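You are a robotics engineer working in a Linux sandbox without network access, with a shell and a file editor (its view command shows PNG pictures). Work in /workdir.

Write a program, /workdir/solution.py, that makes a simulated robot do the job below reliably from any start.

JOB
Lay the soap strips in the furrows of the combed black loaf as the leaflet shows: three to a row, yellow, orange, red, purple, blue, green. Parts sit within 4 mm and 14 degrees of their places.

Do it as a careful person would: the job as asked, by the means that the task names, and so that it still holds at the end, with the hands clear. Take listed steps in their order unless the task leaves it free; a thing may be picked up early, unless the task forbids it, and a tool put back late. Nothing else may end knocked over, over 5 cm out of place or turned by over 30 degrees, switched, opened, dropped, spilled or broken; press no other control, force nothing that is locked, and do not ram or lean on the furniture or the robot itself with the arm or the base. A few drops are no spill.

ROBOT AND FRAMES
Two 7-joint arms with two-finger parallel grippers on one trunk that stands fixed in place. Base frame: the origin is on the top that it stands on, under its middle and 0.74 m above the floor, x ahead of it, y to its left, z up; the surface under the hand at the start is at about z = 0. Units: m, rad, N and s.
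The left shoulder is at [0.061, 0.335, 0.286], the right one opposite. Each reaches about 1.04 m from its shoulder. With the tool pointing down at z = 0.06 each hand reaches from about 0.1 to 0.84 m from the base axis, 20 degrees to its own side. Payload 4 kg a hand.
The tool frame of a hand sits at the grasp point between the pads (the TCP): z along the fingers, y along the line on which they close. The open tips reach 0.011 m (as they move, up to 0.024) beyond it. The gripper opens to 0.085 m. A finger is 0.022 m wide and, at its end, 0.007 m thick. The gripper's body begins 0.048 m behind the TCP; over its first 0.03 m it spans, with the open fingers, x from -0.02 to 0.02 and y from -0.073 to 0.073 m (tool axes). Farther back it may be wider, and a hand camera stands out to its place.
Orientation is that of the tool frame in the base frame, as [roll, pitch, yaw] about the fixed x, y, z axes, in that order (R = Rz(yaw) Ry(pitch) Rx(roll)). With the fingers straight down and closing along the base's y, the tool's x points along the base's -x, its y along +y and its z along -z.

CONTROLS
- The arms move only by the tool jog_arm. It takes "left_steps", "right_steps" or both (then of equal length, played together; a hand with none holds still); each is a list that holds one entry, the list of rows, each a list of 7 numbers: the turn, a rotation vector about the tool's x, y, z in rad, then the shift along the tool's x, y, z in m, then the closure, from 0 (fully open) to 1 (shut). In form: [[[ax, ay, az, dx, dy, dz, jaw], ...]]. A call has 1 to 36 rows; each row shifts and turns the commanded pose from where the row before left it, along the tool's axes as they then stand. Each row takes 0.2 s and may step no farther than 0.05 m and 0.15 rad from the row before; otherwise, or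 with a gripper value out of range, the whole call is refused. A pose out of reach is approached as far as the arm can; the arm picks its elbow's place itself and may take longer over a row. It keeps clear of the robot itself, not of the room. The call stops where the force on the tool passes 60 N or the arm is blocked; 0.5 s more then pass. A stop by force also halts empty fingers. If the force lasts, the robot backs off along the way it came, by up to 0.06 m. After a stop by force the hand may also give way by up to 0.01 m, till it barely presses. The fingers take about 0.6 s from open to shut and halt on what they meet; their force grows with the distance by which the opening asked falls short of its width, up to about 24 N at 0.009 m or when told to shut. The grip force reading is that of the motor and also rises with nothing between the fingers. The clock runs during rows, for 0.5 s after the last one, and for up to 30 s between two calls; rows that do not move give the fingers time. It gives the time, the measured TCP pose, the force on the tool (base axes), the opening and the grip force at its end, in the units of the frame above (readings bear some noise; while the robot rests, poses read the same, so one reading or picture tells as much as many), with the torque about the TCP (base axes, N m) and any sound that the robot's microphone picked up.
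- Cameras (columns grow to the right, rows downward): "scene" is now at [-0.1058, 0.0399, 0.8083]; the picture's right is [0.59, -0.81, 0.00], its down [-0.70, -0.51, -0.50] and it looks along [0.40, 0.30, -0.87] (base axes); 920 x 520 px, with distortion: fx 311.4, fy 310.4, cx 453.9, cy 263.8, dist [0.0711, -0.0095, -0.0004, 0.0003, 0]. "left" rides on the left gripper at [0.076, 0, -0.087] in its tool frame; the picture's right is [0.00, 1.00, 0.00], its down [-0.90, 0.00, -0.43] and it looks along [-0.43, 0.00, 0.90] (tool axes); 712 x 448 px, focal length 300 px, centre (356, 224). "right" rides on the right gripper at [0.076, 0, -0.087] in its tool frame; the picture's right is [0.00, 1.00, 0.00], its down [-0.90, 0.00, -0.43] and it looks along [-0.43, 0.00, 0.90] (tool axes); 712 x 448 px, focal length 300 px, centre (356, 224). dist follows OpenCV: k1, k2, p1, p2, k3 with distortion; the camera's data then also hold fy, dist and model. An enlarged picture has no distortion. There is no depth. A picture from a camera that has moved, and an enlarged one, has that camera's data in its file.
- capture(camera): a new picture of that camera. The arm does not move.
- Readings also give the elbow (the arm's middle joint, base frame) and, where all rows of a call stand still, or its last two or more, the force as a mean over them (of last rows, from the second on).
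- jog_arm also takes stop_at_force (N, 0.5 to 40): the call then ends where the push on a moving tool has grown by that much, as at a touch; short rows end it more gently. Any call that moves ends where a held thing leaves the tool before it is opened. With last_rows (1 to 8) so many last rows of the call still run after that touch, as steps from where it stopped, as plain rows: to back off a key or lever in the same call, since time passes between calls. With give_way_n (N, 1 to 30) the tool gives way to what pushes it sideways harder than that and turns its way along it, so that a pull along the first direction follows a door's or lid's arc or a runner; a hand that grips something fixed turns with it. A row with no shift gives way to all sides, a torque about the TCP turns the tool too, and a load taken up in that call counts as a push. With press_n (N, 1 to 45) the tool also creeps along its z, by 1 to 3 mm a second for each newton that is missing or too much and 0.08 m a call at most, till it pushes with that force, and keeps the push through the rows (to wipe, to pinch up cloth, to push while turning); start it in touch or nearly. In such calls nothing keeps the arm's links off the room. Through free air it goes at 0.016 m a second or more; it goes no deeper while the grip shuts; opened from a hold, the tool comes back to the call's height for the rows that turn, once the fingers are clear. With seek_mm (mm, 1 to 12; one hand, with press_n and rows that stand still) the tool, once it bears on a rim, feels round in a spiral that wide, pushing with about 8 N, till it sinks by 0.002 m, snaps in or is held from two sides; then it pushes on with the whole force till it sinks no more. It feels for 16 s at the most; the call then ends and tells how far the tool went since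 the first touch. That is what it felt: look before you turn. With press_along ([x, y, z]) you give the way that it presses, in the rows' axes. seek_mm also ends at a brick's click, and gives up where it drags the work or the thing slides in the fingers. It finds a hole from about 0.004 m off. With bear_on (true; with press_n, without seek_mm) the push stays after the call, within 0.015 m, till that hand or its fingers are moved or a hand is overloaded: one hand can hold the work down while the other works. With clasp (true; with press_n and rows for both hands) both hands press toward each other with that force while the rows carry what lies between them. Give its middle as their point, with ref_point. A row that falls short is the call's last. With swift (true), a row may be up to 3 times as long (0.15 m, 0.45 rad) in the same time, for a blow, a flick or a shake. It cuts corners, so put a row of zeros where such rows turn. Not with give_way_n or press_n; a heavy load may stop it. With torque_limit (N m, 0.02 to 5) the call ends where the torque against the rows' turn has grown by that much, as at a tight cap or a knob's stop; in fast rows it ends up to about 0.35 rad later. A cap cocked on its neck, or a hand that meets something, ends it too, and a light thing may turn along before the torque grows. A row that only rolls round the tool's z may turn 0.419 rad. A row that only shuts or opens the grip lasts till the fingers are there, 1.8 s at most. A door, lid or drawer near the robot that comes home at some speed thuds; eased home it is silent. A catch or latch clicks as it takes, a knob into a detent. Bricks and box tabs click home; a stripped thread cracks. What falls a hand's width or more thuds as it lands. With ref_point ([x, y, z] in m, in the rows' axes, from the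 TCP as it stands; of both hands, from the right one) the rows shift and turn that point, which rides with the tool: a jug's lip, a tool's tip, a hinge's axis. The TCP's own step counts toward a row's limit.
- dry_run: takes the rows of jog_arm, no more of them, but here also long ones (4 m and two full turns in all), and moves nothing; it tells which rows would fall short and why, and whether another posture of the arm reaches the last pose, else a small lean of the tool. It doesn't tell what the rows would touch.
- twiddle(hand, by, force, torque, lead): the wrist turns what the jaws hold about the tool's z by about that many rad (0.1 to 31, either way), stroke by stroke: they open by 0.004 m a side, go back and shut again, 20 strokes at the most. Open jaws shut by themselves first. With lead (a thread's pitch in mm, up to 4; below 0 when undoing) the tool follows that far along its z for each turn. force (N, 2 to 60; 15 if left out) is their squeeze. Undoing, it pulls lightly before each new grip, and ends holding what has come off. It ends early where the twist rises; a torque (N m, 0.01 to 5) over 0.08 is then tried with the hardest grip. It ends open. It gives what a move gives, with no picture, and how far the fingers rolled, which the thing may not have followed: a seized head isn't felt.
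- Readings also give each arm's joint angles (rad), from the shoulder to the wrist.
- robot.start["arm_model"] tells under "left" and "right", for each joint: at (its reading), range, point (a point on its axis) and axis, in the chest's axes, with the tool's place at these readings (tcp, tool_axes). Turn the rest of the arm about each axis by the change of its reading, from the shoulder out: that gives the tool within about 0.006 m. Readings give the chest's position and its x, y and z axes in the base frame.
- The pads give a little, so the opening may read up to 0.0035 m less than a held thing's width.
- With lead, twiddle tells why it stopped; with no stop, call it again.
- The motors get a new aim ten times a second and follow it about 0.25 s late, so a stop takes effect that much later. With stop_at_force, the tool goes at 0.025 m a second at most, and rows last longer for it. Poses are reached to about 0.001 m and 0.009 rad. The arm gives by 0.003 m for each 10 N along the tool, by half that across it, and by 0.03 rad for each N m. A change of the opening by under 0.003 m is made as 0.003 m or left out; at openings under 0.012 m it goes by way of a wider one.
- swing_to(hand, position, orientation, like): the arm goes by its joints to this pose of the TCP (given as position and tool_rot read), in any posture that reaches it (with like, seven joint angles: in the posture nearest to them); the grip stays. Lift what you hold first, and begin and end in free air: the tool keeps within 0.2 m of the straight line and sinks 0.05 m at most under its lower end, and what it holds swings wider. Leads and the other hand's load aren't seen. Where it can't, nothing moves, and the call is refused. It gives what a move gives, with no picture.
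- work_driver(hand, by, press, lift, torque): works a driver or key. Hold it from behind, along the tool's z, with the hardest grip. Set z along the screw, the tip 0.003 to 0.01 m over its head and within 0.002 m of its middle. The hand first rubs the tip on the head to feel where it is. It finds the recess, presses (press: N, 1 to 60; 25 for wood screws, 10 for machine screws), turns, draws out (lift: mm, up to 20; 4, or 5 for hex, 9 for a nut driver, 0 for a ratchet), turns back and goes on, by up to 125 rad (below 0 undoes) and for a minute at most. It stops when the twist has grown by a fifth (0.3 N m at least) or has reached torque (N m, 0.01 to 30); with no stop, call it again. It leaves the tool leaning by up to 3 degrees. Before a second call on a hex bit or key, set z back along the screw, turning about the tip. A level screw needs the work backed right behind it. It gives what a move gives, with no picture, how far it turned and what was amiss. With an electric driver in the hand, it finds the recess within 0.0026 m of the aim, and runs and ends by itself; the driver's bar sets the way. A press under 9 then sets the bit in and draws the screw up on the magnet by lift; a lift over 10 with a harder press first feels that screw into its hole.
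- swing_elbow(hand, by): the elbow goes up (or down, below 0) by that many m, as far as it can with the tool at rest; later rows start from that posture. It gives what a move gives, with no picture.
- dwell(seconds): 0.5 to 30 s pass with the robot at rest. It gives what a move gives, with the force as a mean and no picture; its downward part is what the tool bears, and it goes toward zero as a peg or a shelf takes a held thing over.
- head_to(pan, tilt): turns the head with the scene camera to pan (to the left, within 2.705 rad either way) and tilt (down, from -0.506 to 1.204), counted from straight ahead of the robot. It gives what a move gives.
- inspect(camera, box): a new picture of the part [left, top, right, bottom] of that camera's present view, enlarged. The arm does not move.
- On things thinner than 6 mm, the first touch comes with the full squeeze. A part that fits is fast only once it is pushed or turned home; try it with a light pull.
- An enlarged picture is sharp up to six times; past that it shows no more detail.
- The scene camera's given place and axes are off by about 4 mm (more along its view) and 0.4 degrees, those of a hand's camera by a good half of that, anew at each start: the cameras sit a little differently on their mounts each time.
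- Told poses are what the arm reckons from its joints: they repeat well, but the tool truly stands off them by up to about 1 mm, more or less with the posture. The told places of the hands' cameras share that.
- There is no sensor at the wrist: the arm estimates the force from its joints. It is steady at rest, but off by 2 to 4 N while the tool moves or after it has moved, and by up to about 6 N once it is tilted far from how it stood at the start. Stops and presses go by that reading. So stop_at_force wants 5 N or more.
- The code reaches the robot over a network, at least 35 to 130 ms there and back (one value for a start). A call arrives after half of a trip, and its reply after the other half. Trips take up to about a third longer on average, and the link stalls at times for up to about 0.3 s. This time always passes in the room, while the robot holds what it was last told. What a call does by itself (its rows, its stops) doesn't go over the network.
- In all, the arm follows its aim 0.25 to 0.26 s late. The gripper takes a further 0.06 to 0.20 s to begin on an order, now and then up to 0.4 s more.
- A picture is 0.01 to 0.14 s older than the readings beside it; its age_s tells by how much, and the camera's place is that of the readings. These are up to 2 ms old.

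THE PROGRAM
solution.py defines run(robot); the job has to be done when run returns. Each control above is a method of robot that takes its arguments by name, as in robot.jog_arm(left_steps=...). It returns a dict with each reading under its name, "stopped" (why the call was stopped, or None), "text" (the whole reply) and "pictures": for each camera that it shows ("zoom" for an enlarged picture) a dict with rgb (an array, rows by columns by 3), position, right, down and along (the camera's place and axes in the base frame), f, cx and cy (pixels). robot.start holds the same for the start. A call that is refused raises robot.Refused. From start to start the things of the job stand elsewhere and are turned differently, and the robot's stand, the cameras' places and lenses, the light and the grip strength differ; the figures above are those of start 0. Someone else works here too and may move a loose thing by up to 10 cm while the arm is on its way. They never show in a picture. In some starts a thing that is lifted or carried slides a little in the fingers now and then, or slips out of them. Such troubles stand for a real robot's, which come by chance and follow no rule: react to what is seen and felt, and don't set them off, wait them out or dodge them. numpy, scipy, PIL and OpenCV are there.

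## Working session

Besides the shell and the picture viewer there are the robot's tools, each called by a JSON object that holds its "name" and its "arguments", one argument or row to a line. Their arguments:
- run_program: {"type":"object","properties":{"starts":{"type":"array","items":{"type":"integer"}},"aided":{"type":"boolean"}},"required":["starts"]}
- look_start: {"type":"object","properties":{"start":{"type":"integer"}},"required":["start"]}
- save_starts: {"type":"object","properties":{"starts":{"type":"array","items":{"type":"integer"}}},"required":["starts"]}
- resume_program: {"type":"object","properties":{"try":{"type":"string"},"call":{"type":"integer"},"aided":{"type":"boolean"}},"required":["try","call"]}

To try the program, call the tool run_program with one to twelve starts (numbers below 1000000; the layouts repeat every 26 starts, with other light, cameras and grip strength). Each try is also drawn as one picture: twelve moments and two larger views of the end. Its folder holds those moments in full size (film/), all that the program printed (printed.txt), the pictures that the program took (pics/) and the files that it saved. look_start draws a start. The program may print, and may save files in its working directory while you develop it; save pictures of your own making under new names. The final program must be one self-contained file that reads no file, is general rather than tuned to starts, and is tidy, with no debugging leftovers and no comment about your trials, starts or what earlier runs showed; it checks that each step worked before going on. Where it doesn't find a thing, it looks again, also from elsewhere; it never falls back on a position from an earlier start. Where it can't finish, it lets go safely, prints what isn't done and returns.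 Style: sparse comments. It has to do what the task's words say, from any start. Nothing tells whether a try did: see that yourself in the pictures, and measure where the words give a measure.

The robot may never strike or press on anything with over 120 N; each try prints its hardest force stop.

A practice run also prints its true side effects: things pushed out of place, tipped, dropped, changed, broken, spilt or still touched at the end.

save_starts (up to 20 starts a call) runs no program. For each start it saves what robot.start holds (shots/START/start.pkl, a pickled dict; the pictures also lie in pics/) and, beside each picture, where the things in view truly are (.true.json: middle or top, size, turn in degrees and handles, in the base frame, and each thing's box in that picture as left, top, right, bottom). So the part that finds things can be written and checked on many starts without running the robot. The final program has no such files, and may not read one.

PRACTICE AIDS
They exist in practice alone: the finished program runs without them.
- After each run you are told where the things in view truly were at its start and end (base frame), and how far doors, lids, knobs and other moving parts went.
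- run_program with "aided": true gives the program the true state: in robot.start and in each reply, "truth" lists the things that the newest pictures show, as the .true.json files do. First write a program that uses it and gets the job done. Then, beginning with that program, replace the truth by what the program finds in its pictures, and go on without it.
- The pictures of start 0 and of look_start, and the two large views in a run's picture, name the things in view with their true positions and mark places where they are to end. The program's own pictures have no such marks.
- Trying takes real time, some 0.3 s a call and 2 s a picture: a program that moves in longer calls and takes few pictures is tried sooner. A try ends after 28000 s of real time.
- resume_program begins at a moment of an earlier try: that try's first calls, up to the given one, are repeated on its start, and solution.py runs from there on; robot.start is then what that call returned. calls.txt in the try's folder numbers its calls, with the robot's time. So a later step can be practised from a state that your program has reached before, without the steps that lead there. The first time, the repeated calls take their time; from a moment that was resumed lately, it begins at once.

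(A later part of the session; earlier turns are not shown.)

```bash
cd /workdir && cat src/a_base.py && cat src/c_arm.py
```

```text
"""Lay 18 soap strips in the furrows of the combed loaf, three to a row, in rainbow order."""
import itertools
from contextlib import suppress
from types import SimpleNamespace

import cv2
import numpy as np
from scipy.ndimage import gaussian_filter, map_coordinates, maximum_filter1d, median_filter
from scipy.optimize import least_squares
from scipy.spatial.transform import Rotation

# Hue ranges in degrees, listed from the far furrow to the near one.
COLOURS = {'yellow': (38, 90), 'orange': (4, 28), 'red': (-25, 4),
           'purple': (238, 290), 'blue': (195, 238), 'green': (100, 170)}

LENGTH, WIDTH, HEIGHT = 0.095, 0.013, 0.0147
RIM_Z, FLOOR_Z = 0.0996, 0.0916
RIM_OUTER, RIM_INNER = (0.0518, 0.1538), (0.0445, 0.148)
FURROWS = (0.0365, 0.0222, 0.0074, -0.0074, -0.0222, -0.0365)
SEATS = (-0.098, 0.0, 0.098)
BENCH_EDGE = -0.45   # from the mould's middle, toward the robot

SPAN, TIP = 0.0853, 0.0244   # widest opening; how far the tips reach past the TCP
OPEN, LOOSE = 0.026, 0.016   # openings to take and to let go of a strip
NARROW = 0.018               # opening to take one off the loaf
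GRIP_Z = 0.0063              # height of the tips above a strip's underside
MARGIN = 0.004
FINE = 0.0011                # metres a pixel at which a strip is seen well enough to grip it
deg = np.radians
inv = np.linalg.inv


class Trouble(Exception):
    """A step did not go as planned."""


# ---------------------------------------------------------------- geometry

def frame(x=0.0, y=0.0, z=0.0, yaw=0.0, pitch=0.0, roll=0.0):
    x, y, z, yaw, pitch, roll = np.broadcast_arrays(x, y, z, yaw, pitch, roll)
    T = np.tile(np.eye(4), (x.size, 1, 1))
    angles = np.stack([roll, pitch, yaw], -1).reshape(-1, 3)
    T[:, :3, :3] = Rotation.from_euler('xyz', angles).as_matrix()
    T[:, :3, 3] = np.stack([x, y, z], -1).reshape(-1, 3)
    return T.reshape(x.shape + (4, 4))


DOWN = np.diag([-1.0, 1.0, -1.0, 1.0])
FLIP = np.diag([-1.0, -1.0, 1.0, 1.0])


def grid(*axes):
    return [a.ravel() for a in np.meshgrid(*axes, indexing='ij')]


def apply(T, points):
    return np.asarray(points) @ T[..., :3, :3].swapaxes(-1, -2) + T[..., None, :3, 3]


def shifted(T, by):
    T = T.copy()
    T[..., :3, 3] += by
    return T


def raised(T, by):
    return shifted(T, [0, 0, by])


def heading(T):
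    return np.arctan2(T[..., 1, 0], T[..., 0, 0])


def half_turn(angle):
    return (angle + np.pi / 2) % np.pi - np.pi / 2


def apart(A, B):
    """Distance and angle between two strip poses; a strip's ends are alike."""
    return np.linalg.norm(A[:2, 3] - B[:2, 3]), abs(half_turn(heading(A) - heading(B)))


def facing(pose, like):
    """A strip's pose, with the end in front that points the way of another frame's x."""
    return pose if pose[:3, 0] @ like[:3, 0] > 0 else pose @ FLIP


def turns(R):
    return Rotation.from_matrix(R).as_rotvec()


def line(A, B):
    turn, shift = turns(A[:3, :3].T @ B[:3, :3]), B[:3, 3] - A[:3, 3]
    count = 2 + int(max(np.linalg.norm(shift) / 0.003, np.linalg.norm(turn) / 0.012))
    t = np.linspace(0, 1, count)[:, None]
    T = shifted(np.tile(A, (count, 1, 1)), t * shift)
    T[:, :3, :3] = A[:3, :3] @ Rotation.from_rotvec(t * turn).as_matrix()
    return T


def thinned(path, step, turn):
    """Poses of a dense path, about step metres or turn radians apart."""
    shift = np.linalg.norm(np.diff(path[:, :3, 3], axis=0), axis=1)
    angle = np.linalg.norm(turns(path[:-1, :3, :3].swapaxes(1, 2) @ path[1:, :3, :3]), axis=1)
    effort = np.r_[0, np.cumsum(np.maximum(shift / step, angle / turn) + 1e-9)]
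    marks = np.linspace(0, effort[-1], 1 + int(np.ceil(effort[-1])))
    return np.unique(np.searchsorted(effort, marks).clip(0, len(path) - 1))


class Solid:
    """A box in some frame, with its surface blown up by a radius."""

    def __init__(self, T, x0, x1, y0, y1, z0, z1, radius=0.0):
        low, high = np.sort([[x0, y0, z0], [x1, y1, z1]], axis=0)
        T = T @ frame(*(low + high) / 2)
        self.R, self.centre = T[:3, :3].astype(np.float32), T[:3, 3].astype(np.float32)
        self.half, self.radius = ((high - low) / 2).astype(np.float32), radius
        self.extent = np.abs(self.R) @ self.half + radius

    def distance(self, points):
        over = np.abs((points - self.centre) @ self.R) - self.half
        out = np.maximum(over, 0)
        return np.sqrt(np.einsum('...i,...i', out, out)) - self.radius - 0.01 * ~out.any(-1)

    def blocks(self, eye, rays, pad):
        """Whether the stretches from eye to eye + ray pass through it."""
        start, rays = (eye - self.centre) @ self.R, rays @ self.R + 1e-12
        middle, half = -start / rays, (self.half + self.radius + pad) / np.abs(rays)
        return (middle - half).max(-1).clip(0) < np.minimum((middle + half).min(-1), 1)


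def capsule(a, b, radius):
    along = b - a
    T = frame(*a, np.arctan2(along[1], along[0]), -np.arctan2(along[2], np.hypot(*along[:2])))
    return Solid(T, 0, np.linalg.norm(along), 0, 0, 0, 0, radius)


def clearance(points, radii, solids, cap=0.03):
    """Least distance of each set of balls (sets, balls, 3) from the solids."""
    points = points.astype(np.float32)
    reach = np.broadcast_to(radii, points.shape[1]).astype(np.float32)
    low, high = (points - reach[:, None]).min(1) - cap, (points + reach[:, None]).max(1) + cap
    least = np.full(len(points), cap)
    for s in solids:
        near = ((low < s.centre + s.extent) & (high > s.centre - s.extent)).all(1) & (least > 0)
        if near.any():
            least[near] = np.minimum(least[near], (s.distance(points[near]) - reach).min(1))
    return least


def handle_solids(T):
    return [Solid(T, -0.033, 0.033, s * 0.16, s * 0.184, 0.09, 0.113, 0.003) for s in (-1, 1)]


def mould_solids(T, wires=0.0045):
    """The mould with the upright wires, the two rails and the handles of its cradle."""
    return [Solid(T, -0.05 - wires, 0.05 + wires, -0.152 - wires, 0.152 + wires, 0, 0.1, 0.002),
            Solid(T, -0.058, 0.058, -0.159, 0.159, 0.075, 0.1, 0.002),
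            Solid(T, -0.056, 0.056, -0.183, 0.183, 0.072, 0.083, 0.004)] + handle_solids(T)


def rim_solids(T):
    return handle_solids(T) + [Solid(T, *box, 0, RIM_Z) for s in (-1, 1) for box in (
        (s * RIM_INNER[0], s * 0.058, -0.159, 0.159), (-0.058, 0.058, s * RIM_INNER[1], s * 0.159))]


def bench_solids(T):
    """Leaflets, racks, trays and walls, in the frame of the mould's place on the bench."""
    solids = [Solid(T, *box) for box in (
        (0.135, 0.345, -0.22, 0.22, 0.066, 0.081), (0.142, 0.345, 0.205, 0.22, 0, 0.07),
        (0.142, 0.345, -0.205, -0.22, 0, 0.07), (-0.06, 0.06, -0.361, -0.41, 0, 0.016),
        (-0.078, 0.078, -0.373, -0.41, 0, 0.057), (-0.11, 0.11, -0.405, -0.52, 0, 0.058),
        (-0.17, -0.14, -0.42, -0.51, 0, 0.013), (-0.2, 0.15, -0.52, -1.2, 0, 0.085),
        (-0.215, -0.01, 0.355, 0.71, 0, 0.06), (-0.36, -0.25, 0.36, 0.75, 0, 0.07),
        (-1, 1, -1.17, -2, 0, 2), (0.34, 1, -2, 2, 0, 2))]
    for x, y, z in ((0.1445, 0, 0.08), (0.0275, 0.56, 0), (0.1445, -0.665, 0)):
        solids.append(Solid(T @ frame(x, y, z, pitch=deg(36)), 0, 0.005, -0.21, 0.21, 0, 0.33))
        solids.append(Solid(T @ frame(x, y, z), 0.1, 0.25, -0.21, 0.21, 0, 0.13))
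    return solids


def strip_solid(T):
    return Solid(T, -LENGTH / 2, LENGTH / 2, -WIDTH / 2, WIDTH / 2, 0, HEIGHT)


def rectangle(half, z):
    return np.stack(grid((-half[0], half[0]), (-half[1], half[1]), z), 1)


MAST = [Solid(frame(), 0, 0, 0, 0, 0, 0.01, 0.05),
        Solid(frame(), -0.06, 0.065, -0.03, 0.03, 0.04, 0.12),
        Solid(frame(-0.02, pitch=-0.16), 0, 0, 0, 0, 0.1, 0.8, 0.03)]
SPINE = np.c_[np.linspace(-0.041, 0.041, 12), np.zeros(12), np.full(12, HEIGHT / 2)]
SHAPE = np.array([(sx * x, sy * y, z) for sx in (-1, 1) for sy in (-1, 1) for x, y, z in (
    (0.0473, 0.0045, 0), (0.045, 0.0058, 0), (0.0475, 0.0045, 0.009), (0.045, 0.0064, 0.003),
    (0.045, 0.0064, 0.009), (0.0468, 0.003, 0.0125), (0.044, 0.0048, 0.0128), (0.043, 0.0018, HEIGHT))])


def tip_reach(opening):
    return TIP - 0.057 + np.sqrt(0.057 ** 2 - max(opening / 2 - 0.006, 0) ** 2)


def finger_sections(opening):
    """Cross-sections of one finger, from its tip back: half x, inner y, outer y, z."""
    w, tip = opening / 2, tip_reach(opening)
    return np.array([(0.009, w, w + 0.0076, tip), (0.011, w, w + 0.015, tip - 0.005),
                     (0.011, w, w + 0.017, tip - 0.034), (0.0195, w + 0.002, w + 0.029, tip - 0.045),
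                     (0.0195, w / 2 + 0.004, 0.053 + 0.5 * w, tip / 2 - 0.058),
                     (0.0195, 0.007, 0.063 + 0.24 * w, -0.07), (0.0195, 0.007, 0.05, -0.09)])


def box_surface(x0, x1, y0, y1, z0, z1):
    axes = [np.linspace(a, b, 2 + int(abs(b - a) / 0.012)) for a, b in ((x0, x1), (y0, y1), (z0, z1))]
    P = np.stack(grid(*axes), 1)
    return P[((P == P.min(0)) | (P == P.max(0))).any(1)]


CAMERA = frame(0.076, 0, -0.087, pitch=-0.444) @ frame(yaw=np.pi / 2)


def hand_balls(opening):
    """The hand and wrist as balls in the tool frame."""
    points, sections = [], finger_sections(opening)
    for a, b in zip(sections, sections[1:]):
        for x, inner, outer, z in np.linspace(a, b, 1 + int(np.ceil((a[3] - b[3]) / 0.009)), endpoint=False):
            points += [(sx * x, sy * y, z) for sx in (-1, 1) for sy in (-1, 1)
                       for y in np.linspace(inner, outer, 2 + int((outer - inner) / 0.02))]
            points += [(0, sy * outer, z) for sy in (-1, 1)]
    points = np.vstack([points, apply(CAMERA, box_surface(-0.022, 0.022, -0.021, 0.021, -0.025, 0))])
    balls = [(0, 0, z, 0.04 if z > -0.14 else 0.046) for z in np.arange(-0.112, -0.3, -0.02)]
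    balls += [(0, 0, -0.31, 0.062)] + [(0.07, y, -0.152, 0.018) for y in (-0.03, -0.01, 0.01, 0.03)]
    balls += [(-0.045, y, z, 0.017) for y in (-0.005, 0.005) for z in (-0.1, -0.11)]
    balls = np.vstack([np.c_[points, np.zeros(len(points))], balls])
    return balls[:, :3], balls[:, 3]


def hand_room(poses, solids, opening=0.0, load=None):
    points, radii = hand_balls(opening)
    if load is not None:
        points, radii = np.vstack([points, apply(load, SPINE)]), np.r_[radii, np.full(len(SPINE), WIDTH / 2)]
    placed = apply(poses, points)
    least = clearance(placed, radii, solids)
    least[(placed[..., 2] - 1.3 * radii * (radii > WIDTH)).min(1) < 0.0015] = -0.01   # on the bench
    return least


# ---------------------------------------------------------------- arms

# Ways to get across: least height, share of the way drawn back toward the shoulder first, whether the arm is tucked in.
ROUTES = ((0, 0, 0), (0.17, 0, 0), (0.21, 0, 0), (0.19, 0.2, 0), (0.27, 0, 0), (0.27, 0.3, 0),
          (0.27, 0, 1), (0.36, 0, 0), (0.36, 0.3, 1), (0.36, 0, 1))


class Arm:
    def __init__(self, robot, side):
        self.robot, self.side = robot, side
        start, model = robot.start, robot.start['arm_model'][side]
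        chest = np.eye(4)
        chest[:3] = np.array([*start['chest axes'], start['chest position']]).T
        self.zero, self.pivots = np.array(model['at']), apply(chest, model['point'])
        axes = np.array(model['axis']) @ chest[:3, :3].T
        self.axes = axes / np.linalg.norm(axes, axis=1, keepdims=True)
        self.tool = np.eye(4)
        self.tool[:3, :3] = Rotation.from_matrix(chest[:3, :3] @ np.array(model['tool_axes']).T).as_matrix()
        self.tool[:3, 3] = apply(chest, [model['tcp']])[0]
        self.base = self.pivots[0, :2]
        self.column = Solid(frame(*self.base), 0, 0, 0, 0, 0, 0.29, 0.048)
        self.read(start)
        self.camera = inv(self.pose) @ camera_pose(start['pictures'][side])
        self.opening = min(self.width, SPAN)
        self.mount, self.cast, self.calibrated = np.zeros(6), None, False
        self.parked, self.held, self.load = False, None, None
        self.asides = []   # where the camera has seen held strips, across the fingers

    def read(self, reply):
        self.pose = frame(*reply[self.side + '_position'], *reply[self.side + '_tool_rot'][::-1])
        self.q = np.array(reply[self.side + '_joint angles'])
        self.width = reply[self.side + '_grip_width']
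        return reply

    def forward(self, q):
        """Tool poses, joint points and joint axes for rows of joint angles."""
        R, t = np.tile(np.eye(3), (len(q), 1, 1)), np.zeros((len(q), 3))
        points, axes = [], []
        for pivot, axis, angle in zip(self.pivots, self.axes, (q - self.zero).T[..., None, None]):
            points.append(R @ pivot + t)
            axes.append(R @ axis)
            K = np.cross(np.eye(3), axis)
            R = R @ (np.eye(3) + np.sin(angle) * K + (1 - np.cos(angle)) * K @ K)
            t = points[-1] - R @ pivot
        T = np.tile(np.eye(4), (len(q), 1, 1))
        T[:, :3, :3], T[:, :3, 3] = R, t
        return T @ self.tool, np.stack(points, 1), np.stack(axes, 1)

    def solve(self, poses, seed=None, slack=0.0):
        """Elbow-up joint angles for the poses, and whether they keep off the limits."""
        if seed is None:
            wrist = poses[:, :2, 3] - 0.31 * poses[:, :2, 2] - self.base
            q = np.tile([0, 0.5, 0, 1.5, 0, 1.1, 0], (len(poses), 1))
            q[:, 0] = np.arctan2(wrist[:, 1], wrist[:, 0]) * self.axes[0, 2]
        else:
            q = np.array(np.broadcast_to(seed, (len(poses), 7)))
        free, miss = [0, 1, 3, 4, 5, 6], np.ones(len(poses))
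        for _ in range(20):
            rest = np.flatnonzero(miss > 1e-4)
            if not len(rest):
                break
            T, points, axes = self.forward(q[rest])
            error = np.c_[poses[rest, :3, 3] - T[:, :3, 3],
                          0.3 * turns(poses[rest, :3, :3] @ T[:, :3, :3].swapaxes(1, 2))]
            J = np.concatenate([np.cross(axes, T[:, None, :3, 3] - points), 0.3 * axes], 2)[:, free]
            step = np.linalg.solve(J @ J.swapaxes(1, 2) + 1e-5 * np.eye(6), J @ error[..., None])[..., 0]
            q[np.ix_(rest, free)] += step / np.maximum(1, np.abs(step).max(1, keepdims=True) / 0.6)
            miss[rest] = np.linalg.norm(error, axis=1)
        if seed is None:
            q = (q + np.pi) % (2 * np.pi) - np.pi
        return q, (miss < 1e-3) & ((q + slack > (-2.7, -1, -1, 0.35, -2.0, 0.2, -3.4))
                                   & (q - slack < (2.7, 1.7, 1, 2.47, 2.0, 1.98, 3.4))).all(1)

    def room(self, poses, solids, opening, load=None, q=None):
        """Clearance of the hand, of a strip in it, and, given joint angles, of the links."""
        least = hand_room(poses, solids, opening, load)
        return least if q is None else np.minimum(least, clearance(self.links(q)[:, 2:], 0.052, solids))

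    def links(self, q):
        """Points along the upper arm and the forearm."""
        joints = self.forward(q)[1]
        return np.stack([joints[:, a] + t * (joints[:, b] - joints[:, a])
                         for a, b, ts in ((1, 3, (0, 0.3, 0.6, 0.8)), (3, 5, np.linspace(0, 1, 7))) for t in ts], 1)

    def body(self, radius=0.055):
        shoulder, elbow, wrist = self.forward(self.q[None])[1][0, [1, 3, 5]]
        return [capsule(shoulder, elbow, radius), capsule(elbow, wrist, radius),
                capsule(wrist, apply(self.pose, [(0, 0, -0.11)])[0], radius),
                Solid(self.pose, -0.025, 0.1, -0.065, 0.065, -0.18, -0.05),
                Solid(self.pose, -0.05, 0.05, -0.03, 0.03, -0.05, 0.03)]

    def effort(self, q, start=None):
        return (np.abs(q - (self.q if start is None else start)) * (1.5, 1.5, 0, 1, 1, 1, 1)).max(-1)

    def across(self, a, b, stops, via):
        """A dense path from a to b and its joint angles: through the joints' stops, or by the corners in via."""
        q = np.concatenate([np.linspace(q0, q1, 150 + int(np.abs(q1 - q0).max() / 0.006))
                            for q0, q1 in zip(stops, stops[1:])])
        path, t = self.forward(q)[0], np.linspace(0, 1, len(q))
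        path = shifted(path, np.outer(1 - t, (a - path[0])[:3, 3]) + np.outer(t, (b - path[-1])[:3, 3]))
        if via is not None:
            corners = np.array([a[:3, 3], *[(x, y, max(a[2, 3], b[2, 3])) for x, y, _ in via], b[:3, 3]])
            run = np.r_[0, np.cumsum(np.linalg.norm(np.diff(corners, axis=0), axis=1))]
            path[:, :3, 3] = np.transpose([np.interp(t * run[-1], run, c) for c in corners.T])
        path[0], path[-1] = a, b
        return path, q

    def route(self, goal, q_goal, solids, via=None):
        """Legs of free ways to the goal: straight up, across, straight down."""
        opening = max(self.opening, self.width)
        needed = min(self.room(np.stack([self.pose, goal]), solids, opening, self.held).min() - 0.002, 0.006)
        inward = np.r_[self.base - self.pose[:2, 3], 0]
        for height, back, tuck in ROUTES if via is None else ROUTES[:3]:
            a, b = (raised(T, max(0, height - T[2, 3])) for T in (self.pose, goal))
            a = shifted(a, back * inward)
            (qa, qb), solved = self.solve(np.stack([a, b]), np.stack([self.q, q_goal]), np.inf)
            tucked = [np.array([q[0], 0.15, 0, 1.9, 0, 1.09, q[6]]) for q in (qa, qb)] * tuck
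            path, q = self.across(a, b, [qa, *tucked, qb], via)
            some = thinned(path, 0.012, 0.08)
            q, solved = (q[some], solved) if via is None else self.solve(path[some], q[some], 0.05)
            if not solved.all() or self.room(path[some], solids, opening, self.held, q).min() < 0.018:
                continue
            legs = [line(self.pose, a), path, line(b, goal)]
            if all(self.room(leg[::3], solids, opening, self.held).min() >= needed for leg in legs[::2]):
                yield [leg for leg in legs if leg is path or len(leg) > 2]

    def rows(self, legs, step, turn):
        jaw = float(np.clip(1 - self.opening / SPAN, 0, 1))
        rows, last = [], self.pose
        for leg in legs:
            for pose in leg[thinned(leg, step, turn)[1:]]:
                change, last = inv(last) @ pose, pose
                rows.append([*map(float, turns(change[:3, :3])), *map(float, change[:3, 3]), jaw])
            rows.append([0.0] * 6 + [jaw])
        return rows

    def can(self, legs):
        for coarse in (1, 1.5, 2, 3, 5, 8):
            rows = self.rows(legs, 0.04 * coarse, 0.125 * coarse)
            if len(rows) <= 36:
                try:
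                    return 'fall short' not in self.robot.dry_run(**{self.side + '_steps': [rows]})['text']
                except self.robot.Refused:
                    break
        return False

    def jog(self, rows, **options):
        self.parked = False
        for i in range(0, len(rows), 36):
            reply = self.read(self.robot.jog_arm(**{self.side + '_steps': [rows[i:i + 36]]}, **options))
            if reply['stopped']:
                raise Trouble(f'{self.side} arm {reply["stopped"]}')
            if self.held is not None and self.width < 0.006:
                raise Trouble(f'the strip has slipped from the {self.side} hand')

    def follow(self, legs, step=0.04, **options):
        self.jog(self.rows(legs, step, 0.125), **options)
        if np.linalg.norm((self.pose - legs[-1][-1])[:3, 3]) > 0.004:
            self.grip(self.opening)
        if np.linalg.norm((self.pose - legs[-1][-1])[:3, 3]) > 0.008:
            raise Trouble(f'{self.side} arm fell short')

    def move(self, goal, step=0.025, **options):
        self.follow([line(self.pose, goal)], step, **options)

    def settle(self, goal, within=0.0006):
        for _ in range(3):
            if np.abs((self.pose - goal)[:3, 3]).max() < within:
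                break
            self.move(goal)

    def grip(self, opening):
        self.opening = opening
        self.jog(self.rows([self.pose[None]] * 2, 1, 1))

    def close_up(self, view, points):
        pixels = view.project(points)
        size = (view.width, view.height)
        return self.view([*(pixels.min(0) - 8).clip(0, size), *(pixels.max(0) + 8).clip(0, size)])

    def view(self, box=None):
        if box is None:
            picture = self.robot.capture(camera=self.side)['pictures'][self.side]
            self.pose = camera_pose(picture) @ inv(self.camera)
        else:
            picture = self.robot.inspect(camera=self.side, box=[int(b) for b in box])['pictures']['zoom']
        view = View(picture, self.pose, self.mount, self.width)
        if self.cast is None:
            self.cast = view.cast()
        view.balance(self.cast)
        return view
```

```bash
cd /workdir && sed -n 1,520p src/d_job.py
```

```text
# ---------------------------------------------------------------- the job

AROUND = deg(np.arange(0, 360, 30))
ALONG = (0, -0.02, 0.02, -0.036, 0.036)   # where to touch a strip, from its middle


def tool_at(tips):
    """Tool poses, fingers down, from frames at the fingertips."""
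    return tips @ DOWN @ frame(z=-TIP)


def overhead(pose):
    """Where a hand hovers to look at a strip on the loaf."""
    return tool_at(frame(*pose[:2, 3], pose[2, 3] + 0.1, heading(pose))) @ frame(-0.028)


def dipped(held):
    """The tool's pose over a seat for letting go of a strip.

    The tips just clear the strips beside it. A strip that is held near one end has its other end dipped
    into the furrow, which keeps it from rolling as it drops.
    """
    x, _, z = apply(inv(held), [(0, 0, TIP)])[0]
    clear = HEIGHT + 0.0011
    dip = np.arcsin((clear - z - 0.001) / (LENGTH / 2 + abs(x) - 0.009)) if abs(x) > 0.018 else 0.0
    pose = frame(pitch=-np.sign(x) * dip) @ inv(held)
    return raised(pose, clear - apply(pose, rectangle((0.009, 0), TIP))[:, 2].min())


def grip_table(offsets, pitches, rolls, best=0.0):
    """Grips in a strip's frame, the strip as it then sits in the tool, and what each costs."""
    offset, pitch, roll, flip = grid(offsets, deg(pitches), deg(rolls), (0, np.pi))
    z = np.maximum(GRIP_Z, 0.003 + 0.009 * np.sin(abs(pitch)) + (OPEN / 2 + 0.0076) * np.sin(abs(roll)))
    grips, level = (tool_at(frame(offset, 0, z, pitch=pitch, roll=r) @ frame(yaw=flip)) for r in (roll, 0))
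    return grips, inv(level), 50 * abs(offset * np.cos(flip) - best) + 3 * abs(pitch) + 6 * abs(roll)


def press_table(yaw, height):
    """The shut fingertips on a strip's top, in its frame: poses, no way of their own, costs."""
    at, aside, yaw, lean = grid(ALONG, (0, -0.004, 0.004), AROUND + yaw, deg((0, -2.5, 2.5, 7, -7, 15, -15)))
    poses = tool_at(frame(at, aside, height - 0.003, yaw, lean))
    return poses, np.zeros((len(at), 3)), 3 * abs(lean) + 15 * abs(at) + 100 * abs(aside)


def push_table():
    """The shut fingertips behind a strip's end or hooked over its top: poses, the ways they push, costs."""
    side, flip, lean, at = grid((-1, 1), (0, np.pi), deg((0, 12, 22, 32, 42)), (-0.06, 0.06, *ALONG))
    end, sin, cos = abs(at) > LENGTH / 2, np.sin(lean), np.cos(lean)
    out = np.where(end, np.interp(lean, deg((12, 32)), (0.007, 0)), -0.003 - 0.006 * cos - 0.005 * sin)
    z = np.where(end, 0.003 + 0.009 * sin, HEIGHT + 0.0018 + 0.006 * sin - 0.005 * cos)
    poses = tool_at(frame(at, side * out, z, side * np.pi / 2, lean) @ frame(yaw=flip))
    return poses, np.c_[-np.sign(at) * end, side * ~end, 0 * at], 1 + 3 * lean + 60 * abs(at) * ~end


UPRIGHT_GRIPS = grip_table((0, -0.012, 0.012, -0.022, 0.022, -0.03, 0.03), (0,), (0, -5, 5, -10, 10), best=0.03)
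LEANING_GRIPS = grip_table((0, -0.016, 0.016, -0.032, 0.032), (-12, 12, -24, 24, -36, 36, -48, 48), (0, -8, 8))
PLAIN_GRIPS = grip_table((0,), (0,), (0,))
END_GRIPS = grip_table((0, -0.03, 0.03), (0, -24, 24, -42, 42), (0,))
RAKE_GRIPS = [np.concatenate(pair) for pair in zip(*(grip_table((-0.033 * s,), (-51 * s,), (0,)) for s in (1, -1)))]

SLOTS = list(itertools.product(range(6), range(3)))


def colour_of(slot):
    return list(COLOURS)[slot[0]]


class Strip:
    def __init__(self, colour, tumbled, pose):
        self.colour, self.tumbled, self.pose = colour, tumbled, pose
        self.scale, self.whole = np.inf, False   # how coarsely it was seen, and whether in full
        self.stamp, self.checked, self.failures = -1, False, 0


class Job:
    def __init__(self, robot):
        self.robot = robot
        self.arms = [Arm(robot, 'left'), Arm(robot, 'right')]
        self.mould = self.bench = None
        self.strips, self.placers = [], []
        self.laid, self.askew = set(), set()   # seats that hold a strip; those of them where it could not be set right
        self.unsure = False    # whether something may lie astray on the loaf
        self.tumbled = set()   # colours whose latest strip to leave a hand may lie the wrong way up
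        self.cells = self.seen = self.weights = None
        self.outlooks, self.pictures = {}, 0
        self.falls, self.strokes = [], []
        self.steps = self.setbacks = self.regrips = self.mends = 0

    @property
    def wary(self):
        """Whether a hold that cannot be measured well is still worth a new grip."""
        return self.regrips < 3

    # -- the room

    def fixtures(self, **detail):
        solids = MAST + [arm.column for arm in self.arms]
        if self.mould is None:
            return solids + [Solid(frame(), 0.1, 1, -1.2, 1.2, 0, 0.12), Solid(frame(), -1, 1, -0.68, -2, 0, 2)]
        solids += mould_solids(self.mould, **detail) + bench_solids(self.bench)
        if self.laid:
            solids.append(Solid(self.mould, -0.043, 0.043, -0.146, 0.146, 0, FLOOR_Z + HEIGHT))
        return solids

    def solids(self, without=None):
        return self.fixtures() + [strip_solid(s.pose) for s in self.strips if s is not without]

    def seat(self, slot, mould=None):
        return (self.mould if mould is None else mould) @ frame(FURROWS[slot[0]], SEATS[slot[1]], FLOOR_Z, np.pi / 2)

    # -- getting about

    def other(self, arm):
        return self.arms[arm is self.arms[0]]

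    def travel(self, arm, goal, q, then=()):
        """Take a hand to the goal, if it can get there and on through the legs in then."""
        if not self.other(arm).parked:
            self.park(self.other(arm))
        return self.go(arm, goal, q, then)

    def routes(self, arm, goal, q):
        """Ways to the goal. A strip is carried round the near side of the mould rather than over it."""
        solids = self.solids() + self.other(arm).body(0.03)
        if arm.held is not None:
            u, v, _ = apply(inv(self.mould), [arm.pose[:3, 3], goal[:3, 3]]).T
            wide = np.where(abs(v) < 0.16, v, np.copysign(np.maximum(abs(v), 0.235), v))
            corners = np.c_[(-0.115, -0.115), wide, (0, 0)][(u > -0.09) & (v.min() < 0.2 and v.max() > -0.2)]
            yield from arm.route(goal, q, solids, apply(self.mould, corners))
        yield from arm.route(goal, q, solids)

    def go(self, arm, goal, q, then=()):
        for legs in itertools.islice(self.routes(arm, goal, q), 6):
            if arm.can(legs + list(then)):
                arm.follow(legs)
                return True
        return False

    def park(self, arm):
        x, out, z, yaw = grid((0.16, 0.26), (0.46, 0.34, 0.22), (0.33, 0.4), AROUND)
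        poses = frame(x, arm.base[1] + out * np.sign(arm.base[1]), z, yaw) @ DOWN
        q, ok = arm.solve(poses)
        ok &= arm.room(poses, self.fixtures(), SPAN, q=q) > 0.025
        order = np.argsort(arm.effort(q) + 0.3 * abs(q[:, 6]) - 8 * out + 99 * ~ok)
        if not any(self.go(arm, poses[i], q[i]) for i in order[:4]):
            with suppress(Trouble):
                arm.move(raised(arm.pose, max(0, 0.26 - arm.pose[2, 3])))
            self.swing(arm, poses[order[0]], q[order[0]])
        arm.parked = True

    def swing(self, arm, pose, q):
        try:
            arm.read(self.robot.swing_to(
                hand=arm.side, position=pose[:3, 3].tolist(), like=q.tolist(),
                orientation=Rotation.from_matrix(pose[:3, :3]).as_euler('xyz').tolist()))
        except self.robot.Refused as refusal:
            raise Trouble(f'{arm.side} arm cannot swing: {refusal}')

    def switch_cost(self, arm):
        return 0.0 if self.other(arm).parked else 2.0

    def reluctance(self, arm):
        return not arm.calibrated, self.switch_cost(arm)

    # -- the mould

    def find_mould(self):
        picture = self.robot.start['pictures']['scene']
        for pan in (0.0, 0.6, -0.6, 0.3, None):
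            score, pose = spot_mould(View(picture), (0.42, 0.0), (0.22, 0.75), deg(np.arange(-30, 31, 2)))
            if score > 1.3:
                self.mould = self.bench = pose
                break
            if pan is None:
                raise Trouble('the loaf was not found')
            for arm in self.arms:
                if not arm.parked:
                    self.park(arm)
            self.robot.head_to(pan=pan, tilt=1.05)
            picture = self.robot.capture(camera='scene')['pictures']['scene']
        corners, self.placers = np.stack([self.seat(slot) for slot in itertools.product((0, 5), (0, 2))]), []
        for arm in sorted(self.arms, key=lambda arm: np.linalg.norm(arm.base - pose[:2, 3])):
            ok = [arm.solve(tool_at(raised(corners @ turn, z)))[1] for turn in (np.eye(4), FLIP) for z in (0.01, 0.1)]
            if np.all(np.reshape(ok, (2, 2, 4)).all(1).any(0)):
                self.placers.append(arm)
        if not self.placers:
            raise Trouble('the loaf is out of reach')
        views = self.calibrate(self.placers[0])
        self.bench = self.mould
        x, y = np.hstack([grid(np.arange(BENCH_EDGE, 0.31, 0.03), np.arange(-0.57, 0.58, 0.03)),
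                          grid((-0.066, 0.066), np.arange(-0.15, 0.16, 0.03)), grid((-0.03, 0, 0.03), (-0.169, 0.169))])
        cells = apply(self.bench, np.c_[x, y, np.full(len(x), 0.012)])
        free = clearance(cells[:, None], 0, self.fixtures()) > 0.008
        self.cells, self.seen = cells[free], np.zeros(free.sum(), bool)
        self.weights = np.where((np.hypot(x, y) < 0.42) & (x < 0.17) & (abs(y) < 0.37), 1, 0.1)[free]
        for view in views:
            self.take_stock(self.placers[0], view)

    def calibrate(self, arm):
        """Measure the mould and this hand's camera against each other, from several sides."""
        x, y, z, yaw = np.array([(0.0, 0.05, 0.26, -90), (-0.02, -0.08, 0.18, 90), (0.0, -0.05, 0.26, 90),
                                 (0.02, 0.08, 0.18, -90), (-0.04, 0.0, 0.24, 180), (0.04, 0.0, 0.3, 20)]).T
        poses = self.mould @ frame(x, y, z, deg(yaw)) @ DOWN
        q, ok = arm.solve(poses)
        order = [i for i in np.argsort(q[:, 6] * -np.sign(arm.q[6] or 1)) if ok[i]]
        views = [arm.view() for i in order if self.travel(arm, poses[i], q[i])]
        if len(views) < 3:
            raise Trouble(f'the {arm.side} hand cannot look round the loaf')
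        arm.cast = np.median([view.cast() for view in views], 0)
        widest = max(views, key=lambda view: view.shows(apply(self.mould, RIM_POINTS)).sum())
        _, rough = spot_mould(widest, self.mould[:2, 3], (0.025, 0.025), heading(self.mould) + deg(np.arange(-3, 4)))
        mould, mount, _, agree = fit_rim(views, rough, np.zeros(6), (0.007, 0.004, 0.002))
        if agree.min() < 0.4:
            raise Trouble('the rim of the mould could not be measured')
        self.mould, arm.mount, arm.calibrated, arm.asides = mould, mount, True, []
        for view in views:
            view.balance(arm.cast)
        return views

    def check_mould(self, arm, view):
        """The mould's pose as this picture has it; it is looked for anew if it has gone."""
        mould, _, expected, agree = fit_rim([view], self.mould, windows=(0.004 if arm.calibrated else 0.007, 0.002))
        if ((expected >= 25) & (agree < 0.3)).any():
            self.refind_mould(arm)
            raise Trouble('the mould was not where it had been')
        return mould

    def refind_mould(self, arm):
        arm.move(raised(arm.pose, max(0, 0.24 - arm.pose[2, 3])))
        for arm in [arm] if arm.held is not None else self.placers:
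            for z, yaw in ((0.33, 180), (0.33, 90), (0.33, -90), (0.33, 20)):
                pose = self.mould @ frame(z=z, yaw=deg(yaw)) @ frame(0.04) @ DOWN
                (q,), (ok,) = arm.solve(pose[None])
                if not (ok and self.travel(arm, pose, q)):
                    continue
                view = arm.view()
                yaws = heading(self.mould) + deg(np.arange(-40, 41, 2))
                _, rough = spot_mould(view, self.mould[:2, 3], (0.12, 0.12), yaws)
                mould, _, expected, agree = fit_rim([view], rough)
                if (expected > (50, 20)).all() and agree.min() > 0.45:
                    self.mould, self.outlooks = mould, {}
                    return

    # -- the strips on the bench

    def observe(self, arm):
        view = arm.view()
        self.check_mould(arm, view)
        self.take_stock(arm, view)
        return view

    def take_stock(self, arm, view):
        """Bring the list of strips up to date with a picture."""
        self.pictures += 1
        screens = self.fixtures(wires=0) + self.other(arm).body()
        if arm.held is not None:
            screens.append(strip_solid(arm.pose @ arm.held))
        hidden = view.hidden(screens, HEIGHT / 2)
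        reach = min(0.55, 2.2 * view.eye[2])   # farther off, strips are too small or hide one another
        within = np.linalg.norm(self.cells - view.eye, axis=1) < reach
        self.seen |= within & view.shows(self.cells, screens, 20, 0.007)
        for fit in sorted(find_strips(view, hidden, self.tumbled), key=lambda fit: -fit.shown):
            if (inv(self.bench) @ fit.pose)[0, 3] > BENCH_EDGE:
                self.note(fit)
        for strip in list(self.strips):
            spine = apply(strip.pose, SPINE)
            distance = np.linalg.norm(spine[5] - view.eye)
            if strip.stamp != self.pictures and view.shows(spine).all() and distance < 0.5:
                place = view.silhouette(apply(strip.pose, SHAPE), 3)
                if not hidden[place].any() and (distance < reach or not view.mask(strip.colour)[place].any()):
                    self.forget(strip)

    def note(self, fit):
        near = [s for s in self.strips if s.colour == fit.colour and apart(s.pose, fit.pose)[0] < 0.025]
        if any(s.stamp == self.pictures and abs(apply(inv(s.pose) @ fit.pose, SPINE)[:, 1]).max() < 0.01 for s in near):
            return
        strip = min((s for s in near if s.stamp != self.pictures),
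                    key=lambda s: np.dot(apart(s.pose, fit.pose), (1, 0.05)), default=None)
        if strip is None:
            strip = Strip(fit.colour, fit.colour in self.tumbled, fit.pose)
            self.strips.append(strip)
        strip.stamp = self.pictures
        changed = fit.whole and (np.array(apart(strip.pose, fit.pose)) > (0.008, 0.1)).any()
        close = fit.scale < FINE and (fit.whole or strip.failures > 1 and fit.shown > 0.5)
        if changed or close or (fit.whole, -fit.scale) >= (strip.whole, -strip.scale):
            strip.pose = facing(fit.pose, strip.pose)
            strip.scale, strip.whole, strip.checked = fit.scale, fit.whole, close

    def heaped(self, strip):
        """Whether a strip lies over or under another; if so, any of them may tumble."""
        heap = [s for s in self.strips if strip_solid(s.pose).distance(apply(strip.pose, SPINE)).min() < 0.005]
        for member in heap if len(heap) > 1 else ():
            member.tumbled = True
            self.tumbled.add(member.colour)
        return len(heap) > 1

    def forget(self, strip):
        self.strips.remove(strip)
        self.doubt(strip.pose, 0.16)

    def doubt(self, pose, radius):
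        self.seen &= np.linalg.norm(self.cells[:, :2] - pose[:2, 3], axis=1) > radius
        self.outlooks = {}

    def outlook(self, arm, points, spacing, heights):
        """Tool poses round some points, and which of the points the camera would see from each."""
        low, high = points[:, :2].min(0) - 0.1, points[:, :2].max(0) + 0.1
        x, y, z, yaw, pitch = grid(np.arange(low[0], high[0], spacing), np.arange(low[1], high[1], spacing),
                                   heights, deg(np.arange(0, 360, 45)) + heading(self.bench), deg((0, 25, -20)))
        poses = frame(x, y, z, yaw, pitch) @ DOWN @ frame(*-CAMERA[:3, 3])
        local = apply(inv(poses @ CAMERA), points)
        a, b, c = local.transpose(2, 0, 1)
        span = np.linalg.norm(local, axis=-1)
        shown = (abs(a) < c) & (b > -0.64 * c) & (b < 0.06 * c) & (span < np.minimum(0.53, 1.6 * z[:, None]))
        keep = np.flatnonzero(shown.any(1) & (np.hypot(x - arm.base[0], y - arm.base[1]) < 0.85))
        q, ok = arm.solve(poses[keep])
        keep, q = keep[ok], q[ok]
        i, j = np.nonzero(shown[keep])
        eyes = np.c_[x, y, z][keep][i]
        for s in self.fixtures():
            clear = ~s.blocks(eyes, points[j] - eyes, 0.008)
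            i, j, eyes = i[clear], j[clear], eyes[clear]
        shown = np.zeros((len(keep), len(points)), bool)
        shown[i, j] = True
        return SimpleNamespace(arm=arm, poses=poses[keep], q=q, shown=shown, span=span[keep].mean(1))

    def look_from_best(self, outlooks, merits):
        """The picture from the best viewpoint that can be reached; those tried are struck off."""
        merit, which, index = (np.concatenate(part) for part in zip(
            *[(m, np.full(len(m), k), np.arange(len(m))) for k, m in enumerate(merits)]))
        refusals = 0
        for n in np.argsort(-merit)[:150]:
            o, i = outlooks[which[n]], index[n]
            if merit[n] <= 0 or refusals > 10:
                break
            o.shown[i] = False
            if o.arm.room(o.poses[i, None], self.solids(), OPEN, o.arm.held, o.q[i, None])[0] > 0.025:
                o.arm.opening = OPEN if o.arm.held is None else 0.0
                if self.travel(o.arm, o.poses[i], o.q[i]):
                    return self.observe(o.arm)
                refusals += 1
        return None

    def look_at(self, strip, arm):
        points = apply(strip.pose, SHAPE[[0, 8, 16, 24, 4, 12, 20, 28]])
        outlooks = [self.outlook(a, points, 0.045, (0.2, 0.27)) for a in (arm, self.other(arm))]
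        jitter = np.random.default_rng(self.pictures)
        self.look_from_best(outlooks, [
            o.shown.mean(1) ** 8 / (o.arm.effort(o.q) + 15 * o.span + self.switch_cost(o.arm) + 4 * (o.arm is not arm)
                                    + min(strip.failures, 3) * jitter.random(len(o.q))) for o in outlooks])
        strip.failures += not strip.checked

    def missing(self, colour):
        return 3 - sum(colour_of(slot) == colour for slot in self.laid) - sum(s.colour == colour for s in self.strips)

    def over_bench(self, poses):
        """Whether a strip that slipped from a hand at these poses would fall on the open bench."""
        room = clearance(poses[:, None, :3, 3] * (1, 1, 0), 0, self.fixtures(), 0.1)
        outside = np.linalg.norm(poses[:, None, :2, 3] - self.cells[self.weights == 1, :2], axis=-1).min(1)
        return (room > 0.05) & (outside < 0.025) & (poses[:, 2, 3] < 0.25)

    def look_further(self):
        """Look at a part of the bench that has not been seen; whether there was one."""
        arms = [arm for arm in self.arms if arm.held is not None] or self.arms
        for arm in arms:
            if arm not in self.outlooks:
                self.outlooks[arm] = self.outlook(arm, self.cells, 0.1, (0.28, 0.38))
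        outlooks = [self.outlooks[arm] for arm in arms]
        gains = [o.shown @ (self.weights * ~self.seen) * (o.arm.held is None or self.over_bench(o.poses))
                 for o in outlooks]
        return self.look_from_best(outlooks, [(gain > 0.25) * gain / (2 + o.arm.effort(o.q) + self.switch_cost(o.arm))
                                              for o, gain in zip(outlooks, gains)]) is not None

    def survey(self, enough):
        for _ in range(16):
            if enough() or not self.look_further():
                break
        return enough()

    # -- choosing what to do

    def grips(self, pose, arms, table, solids, margin=MARGIN):
        """Grips of a table that fit a strip at this pose, cheapest first."""
        options = []
        for arm in arms:
            poses = pose @ table[0]
            q, ok = arm.solve(poses)
            which = np.flatnonzero(ok)
            room = arm.room(poses[which], solids, OPEN, q=q[which]) if len(which) else []
            for i, gap in zip(which, room):
                if gap >= margin:
                    strain = max(0, abs(q[i, 6]) - 2.5) + max(0, 0.4 - q[i, 5])
                    cost = 200 * max(0, 0.014 - gap) + 3 * strain + 0.5 * arm.effort(q[i]) + self.switch_cost(arm)
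                    options.append(SimpleNamespace(arm=arm, grip=table[0][i], held=table[1][i], q=q[i],
                                                   cost=table[2][i] + cost))
        return sorted(options, key=lambda option: option.cost)

    def way_out(self, option, pose, solids):
        """Find the straight way by which the hand comes to a grip and leaves with the strip."""
        arm, at = option.arm, pose @ option.grip
        needed = min(0.003, clearance(apply(pose, SPINE)[None], WIDTH / 2, solids)[0] - 0.0005)
        back = -at[:3, 2]
        for away in (back, np.array([0, 0, 1.0]), (back + [0, 0, 1]) / 2):
            hover = shifted(at, 0.09 * away)
            (q,), (ok,) = arm.solve(hover[None])
            way = line(at, hover)[::3]
            if (ok and abs(q - option.q).max() < 1 and arm.room(way, solids, OPEN).min() >= MARGIN
                    and clearance(apply(way @ inv(option.grip), SPINE), WIDTH / 2, solids).min() >= needed):
                option.away, option.hover, option.q_hover = 0.09 * away, hover, q
                return True
        return False

    def options(self, strip, lay=True, tables=(UPRIGHT_GRIPS, LEANING_GRIPS), arms=None):
        """Workable grips on a strip, cheapest first; those marked direct can lay it at once."""
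        solids = self.solids(without=strip)
        for table in tables:
            options = self.grips(strip.pose, arms or self.arms, table, solids)
            for option in options:
                option.level = lay and option.grip[2, 2] < -0.9999
                option.direct = option.level and option.arm in self.placers
                option.cost += 6 * (not option.direct) + 2 * strip.failures
            jitter = np.random.default_rng(strip.failures).random(len(options)) * 2 * min(strip.failures, 4)
            for i in np.argsort([option.cost for option in options] + jitter)[:60]:
                if self.way_out(options[i], strip.pose, solids):
                    yield options[i]

    def can_grip(self, pose, arms, table, solids, margin):
        return any(self.way_out(option, pose, solids) for option in self.grips(pose, arms, table, solids, margin)[:6])

    # -- handling a strip

    def screened(self, strip, tool):
        eye = (tool @ CAMERA)[:3, 3]
        return any(s.blocks(eye, apply(strip.pose, SHAPE) - eye, 0.005).any() for s in self.fixtures())

    def lower(self, arm, goal, away, guarded):
        """Go down a straight way, feeling for contact over the last part."""
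        if guarded < away[2]:
            arm.move(shifted(goal, away * guarded / away[2]))
        arm.move(goal, 0.01, stop_at_force=10)

    def close_on(self, arm, strip, held):
        opening = arm.opening
        arm.grip(0.0)
        if not 0.0105 < arm.width < 0.018:
            arm.grip(max(opening, arm.width + 0.004))
            raise Trouble(f'the fingers found no {strip.colour} strip between them')
        arm.held, arm.load = facing(held, np.eye(4)), strip

    def release(self, arm, opening, then):
        arm.held = None
        self.tumbled = self.tumbled - {arm.load.colour} | ({arm.load.colour} if arm.load.tumbled else set())
        arm.grip(opening)
        arm.move(then)

    def pick(self, strip, lay=True, **which):
        """Take up a strip. Returns the grip used, or None if things have to be planned anew."""
        for option in itertools.islice(self.options(strip, lay, **which), 14):
            arm, screened = option.arm, self.screened(strip, option.hover)
            if screened and not strip.checked:
                return self.look_at(strip, arm)
            arm.opening = OPEN
            if self.travel(arm, option.hover, option.q_hover, [line(option.hover, strip.pose @ option.grip)]):
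                break
        else:
            strip.failures += not lay
            return self.drag(strip) if lay else None
        planned, view = strip.pose, self.observe(arm)
        if strip not in self.strips or (np.array(apart(planned, strip.pose)) > (0.006, 0.09)).any():
            return None
        if not strip.checked:
            return self.look_at(strip, arm)
        option.posture, heaped = None, self.heaped(strip)
        if strip.tumbled and option.level and not (screened or heaped):
            option.posture = posture(arm.close_up(view, apply(strip.pose, SHAPE)), strip.colour, strip.pose)
        goal, solids = strip.pose @ option.grip, self.solids(without=strip)
        gap = arm.room(line(goal, shifted(goal, option.away))[::3], solids, OPEN).min()
        strip.failures += 1
        if gap < MARGIN - 0.001:
            return None
        for other in self.strips:
            other.checked = False
        if gap < 0.012:
            arm.move(shifted(goal, option.away))
        self.lower(arm, goal, option.away, 0.02 if gap > 0.012 else 0.07)
        arm.settle(goal, 0.0008)
        self.close_on(arm, strip, option.held)
        self.strips.remove(strip)
        option.width = arm.width
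        if arm.width > 0.0138:
            strip.tumbled = True
        elif option.posture and option.posture.upright:
            strip.tumbled = False
        option.direct = option.direct and not strip.tumbled and self.measure_hold(arm)
        arm.move(shifted(arm.pose, option.away))
        return option

    def measure_hold(self, arm):
        """Measure how the strip sits in the fingers, still on the bench; whether it can be laid so."""
        view, lying = arm.view(), arm.pose @ arm.held
        lying[2, 3] = 0
        mask = view.mask(arm.load.colour) & view.silhouette(apply(lying, SHAPE * (1.2, 1.4, 1)))
        front, rear = strip_ends(view, arm.load.colour, lying)
        if mask.sum() < 300 or not abs(front - rear) < 0.003:
            return not self.wary
        fit = fit_strip([Outline(view, mask, np.zeros_like(mask), lying)], lying)
        arm.asides.append((inv(lying) @ fit.pose)[1, 3])
        arm.held = inv(arm.pose) @ lying @ frame((front + rear) / 2, np.median(arm.asides))
        return True

    def check_hold(self, arm, view, width):
        """Follow a slide of the strip along the fingers; whether it is still held well enough to lay."""
        along = slide(view, arm.load.colour, arm.pose @ arm.held)
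        if abs(along) > 0.0012:
            arm.held = arm.held @ frame(along)
        return abs(arm.width - width) < 0.0006 and not (self.wary and np.isnan(along))

    def turn_over(self, option):
        """Give the held strip a quarter turn toward upright, and put it down."""
```

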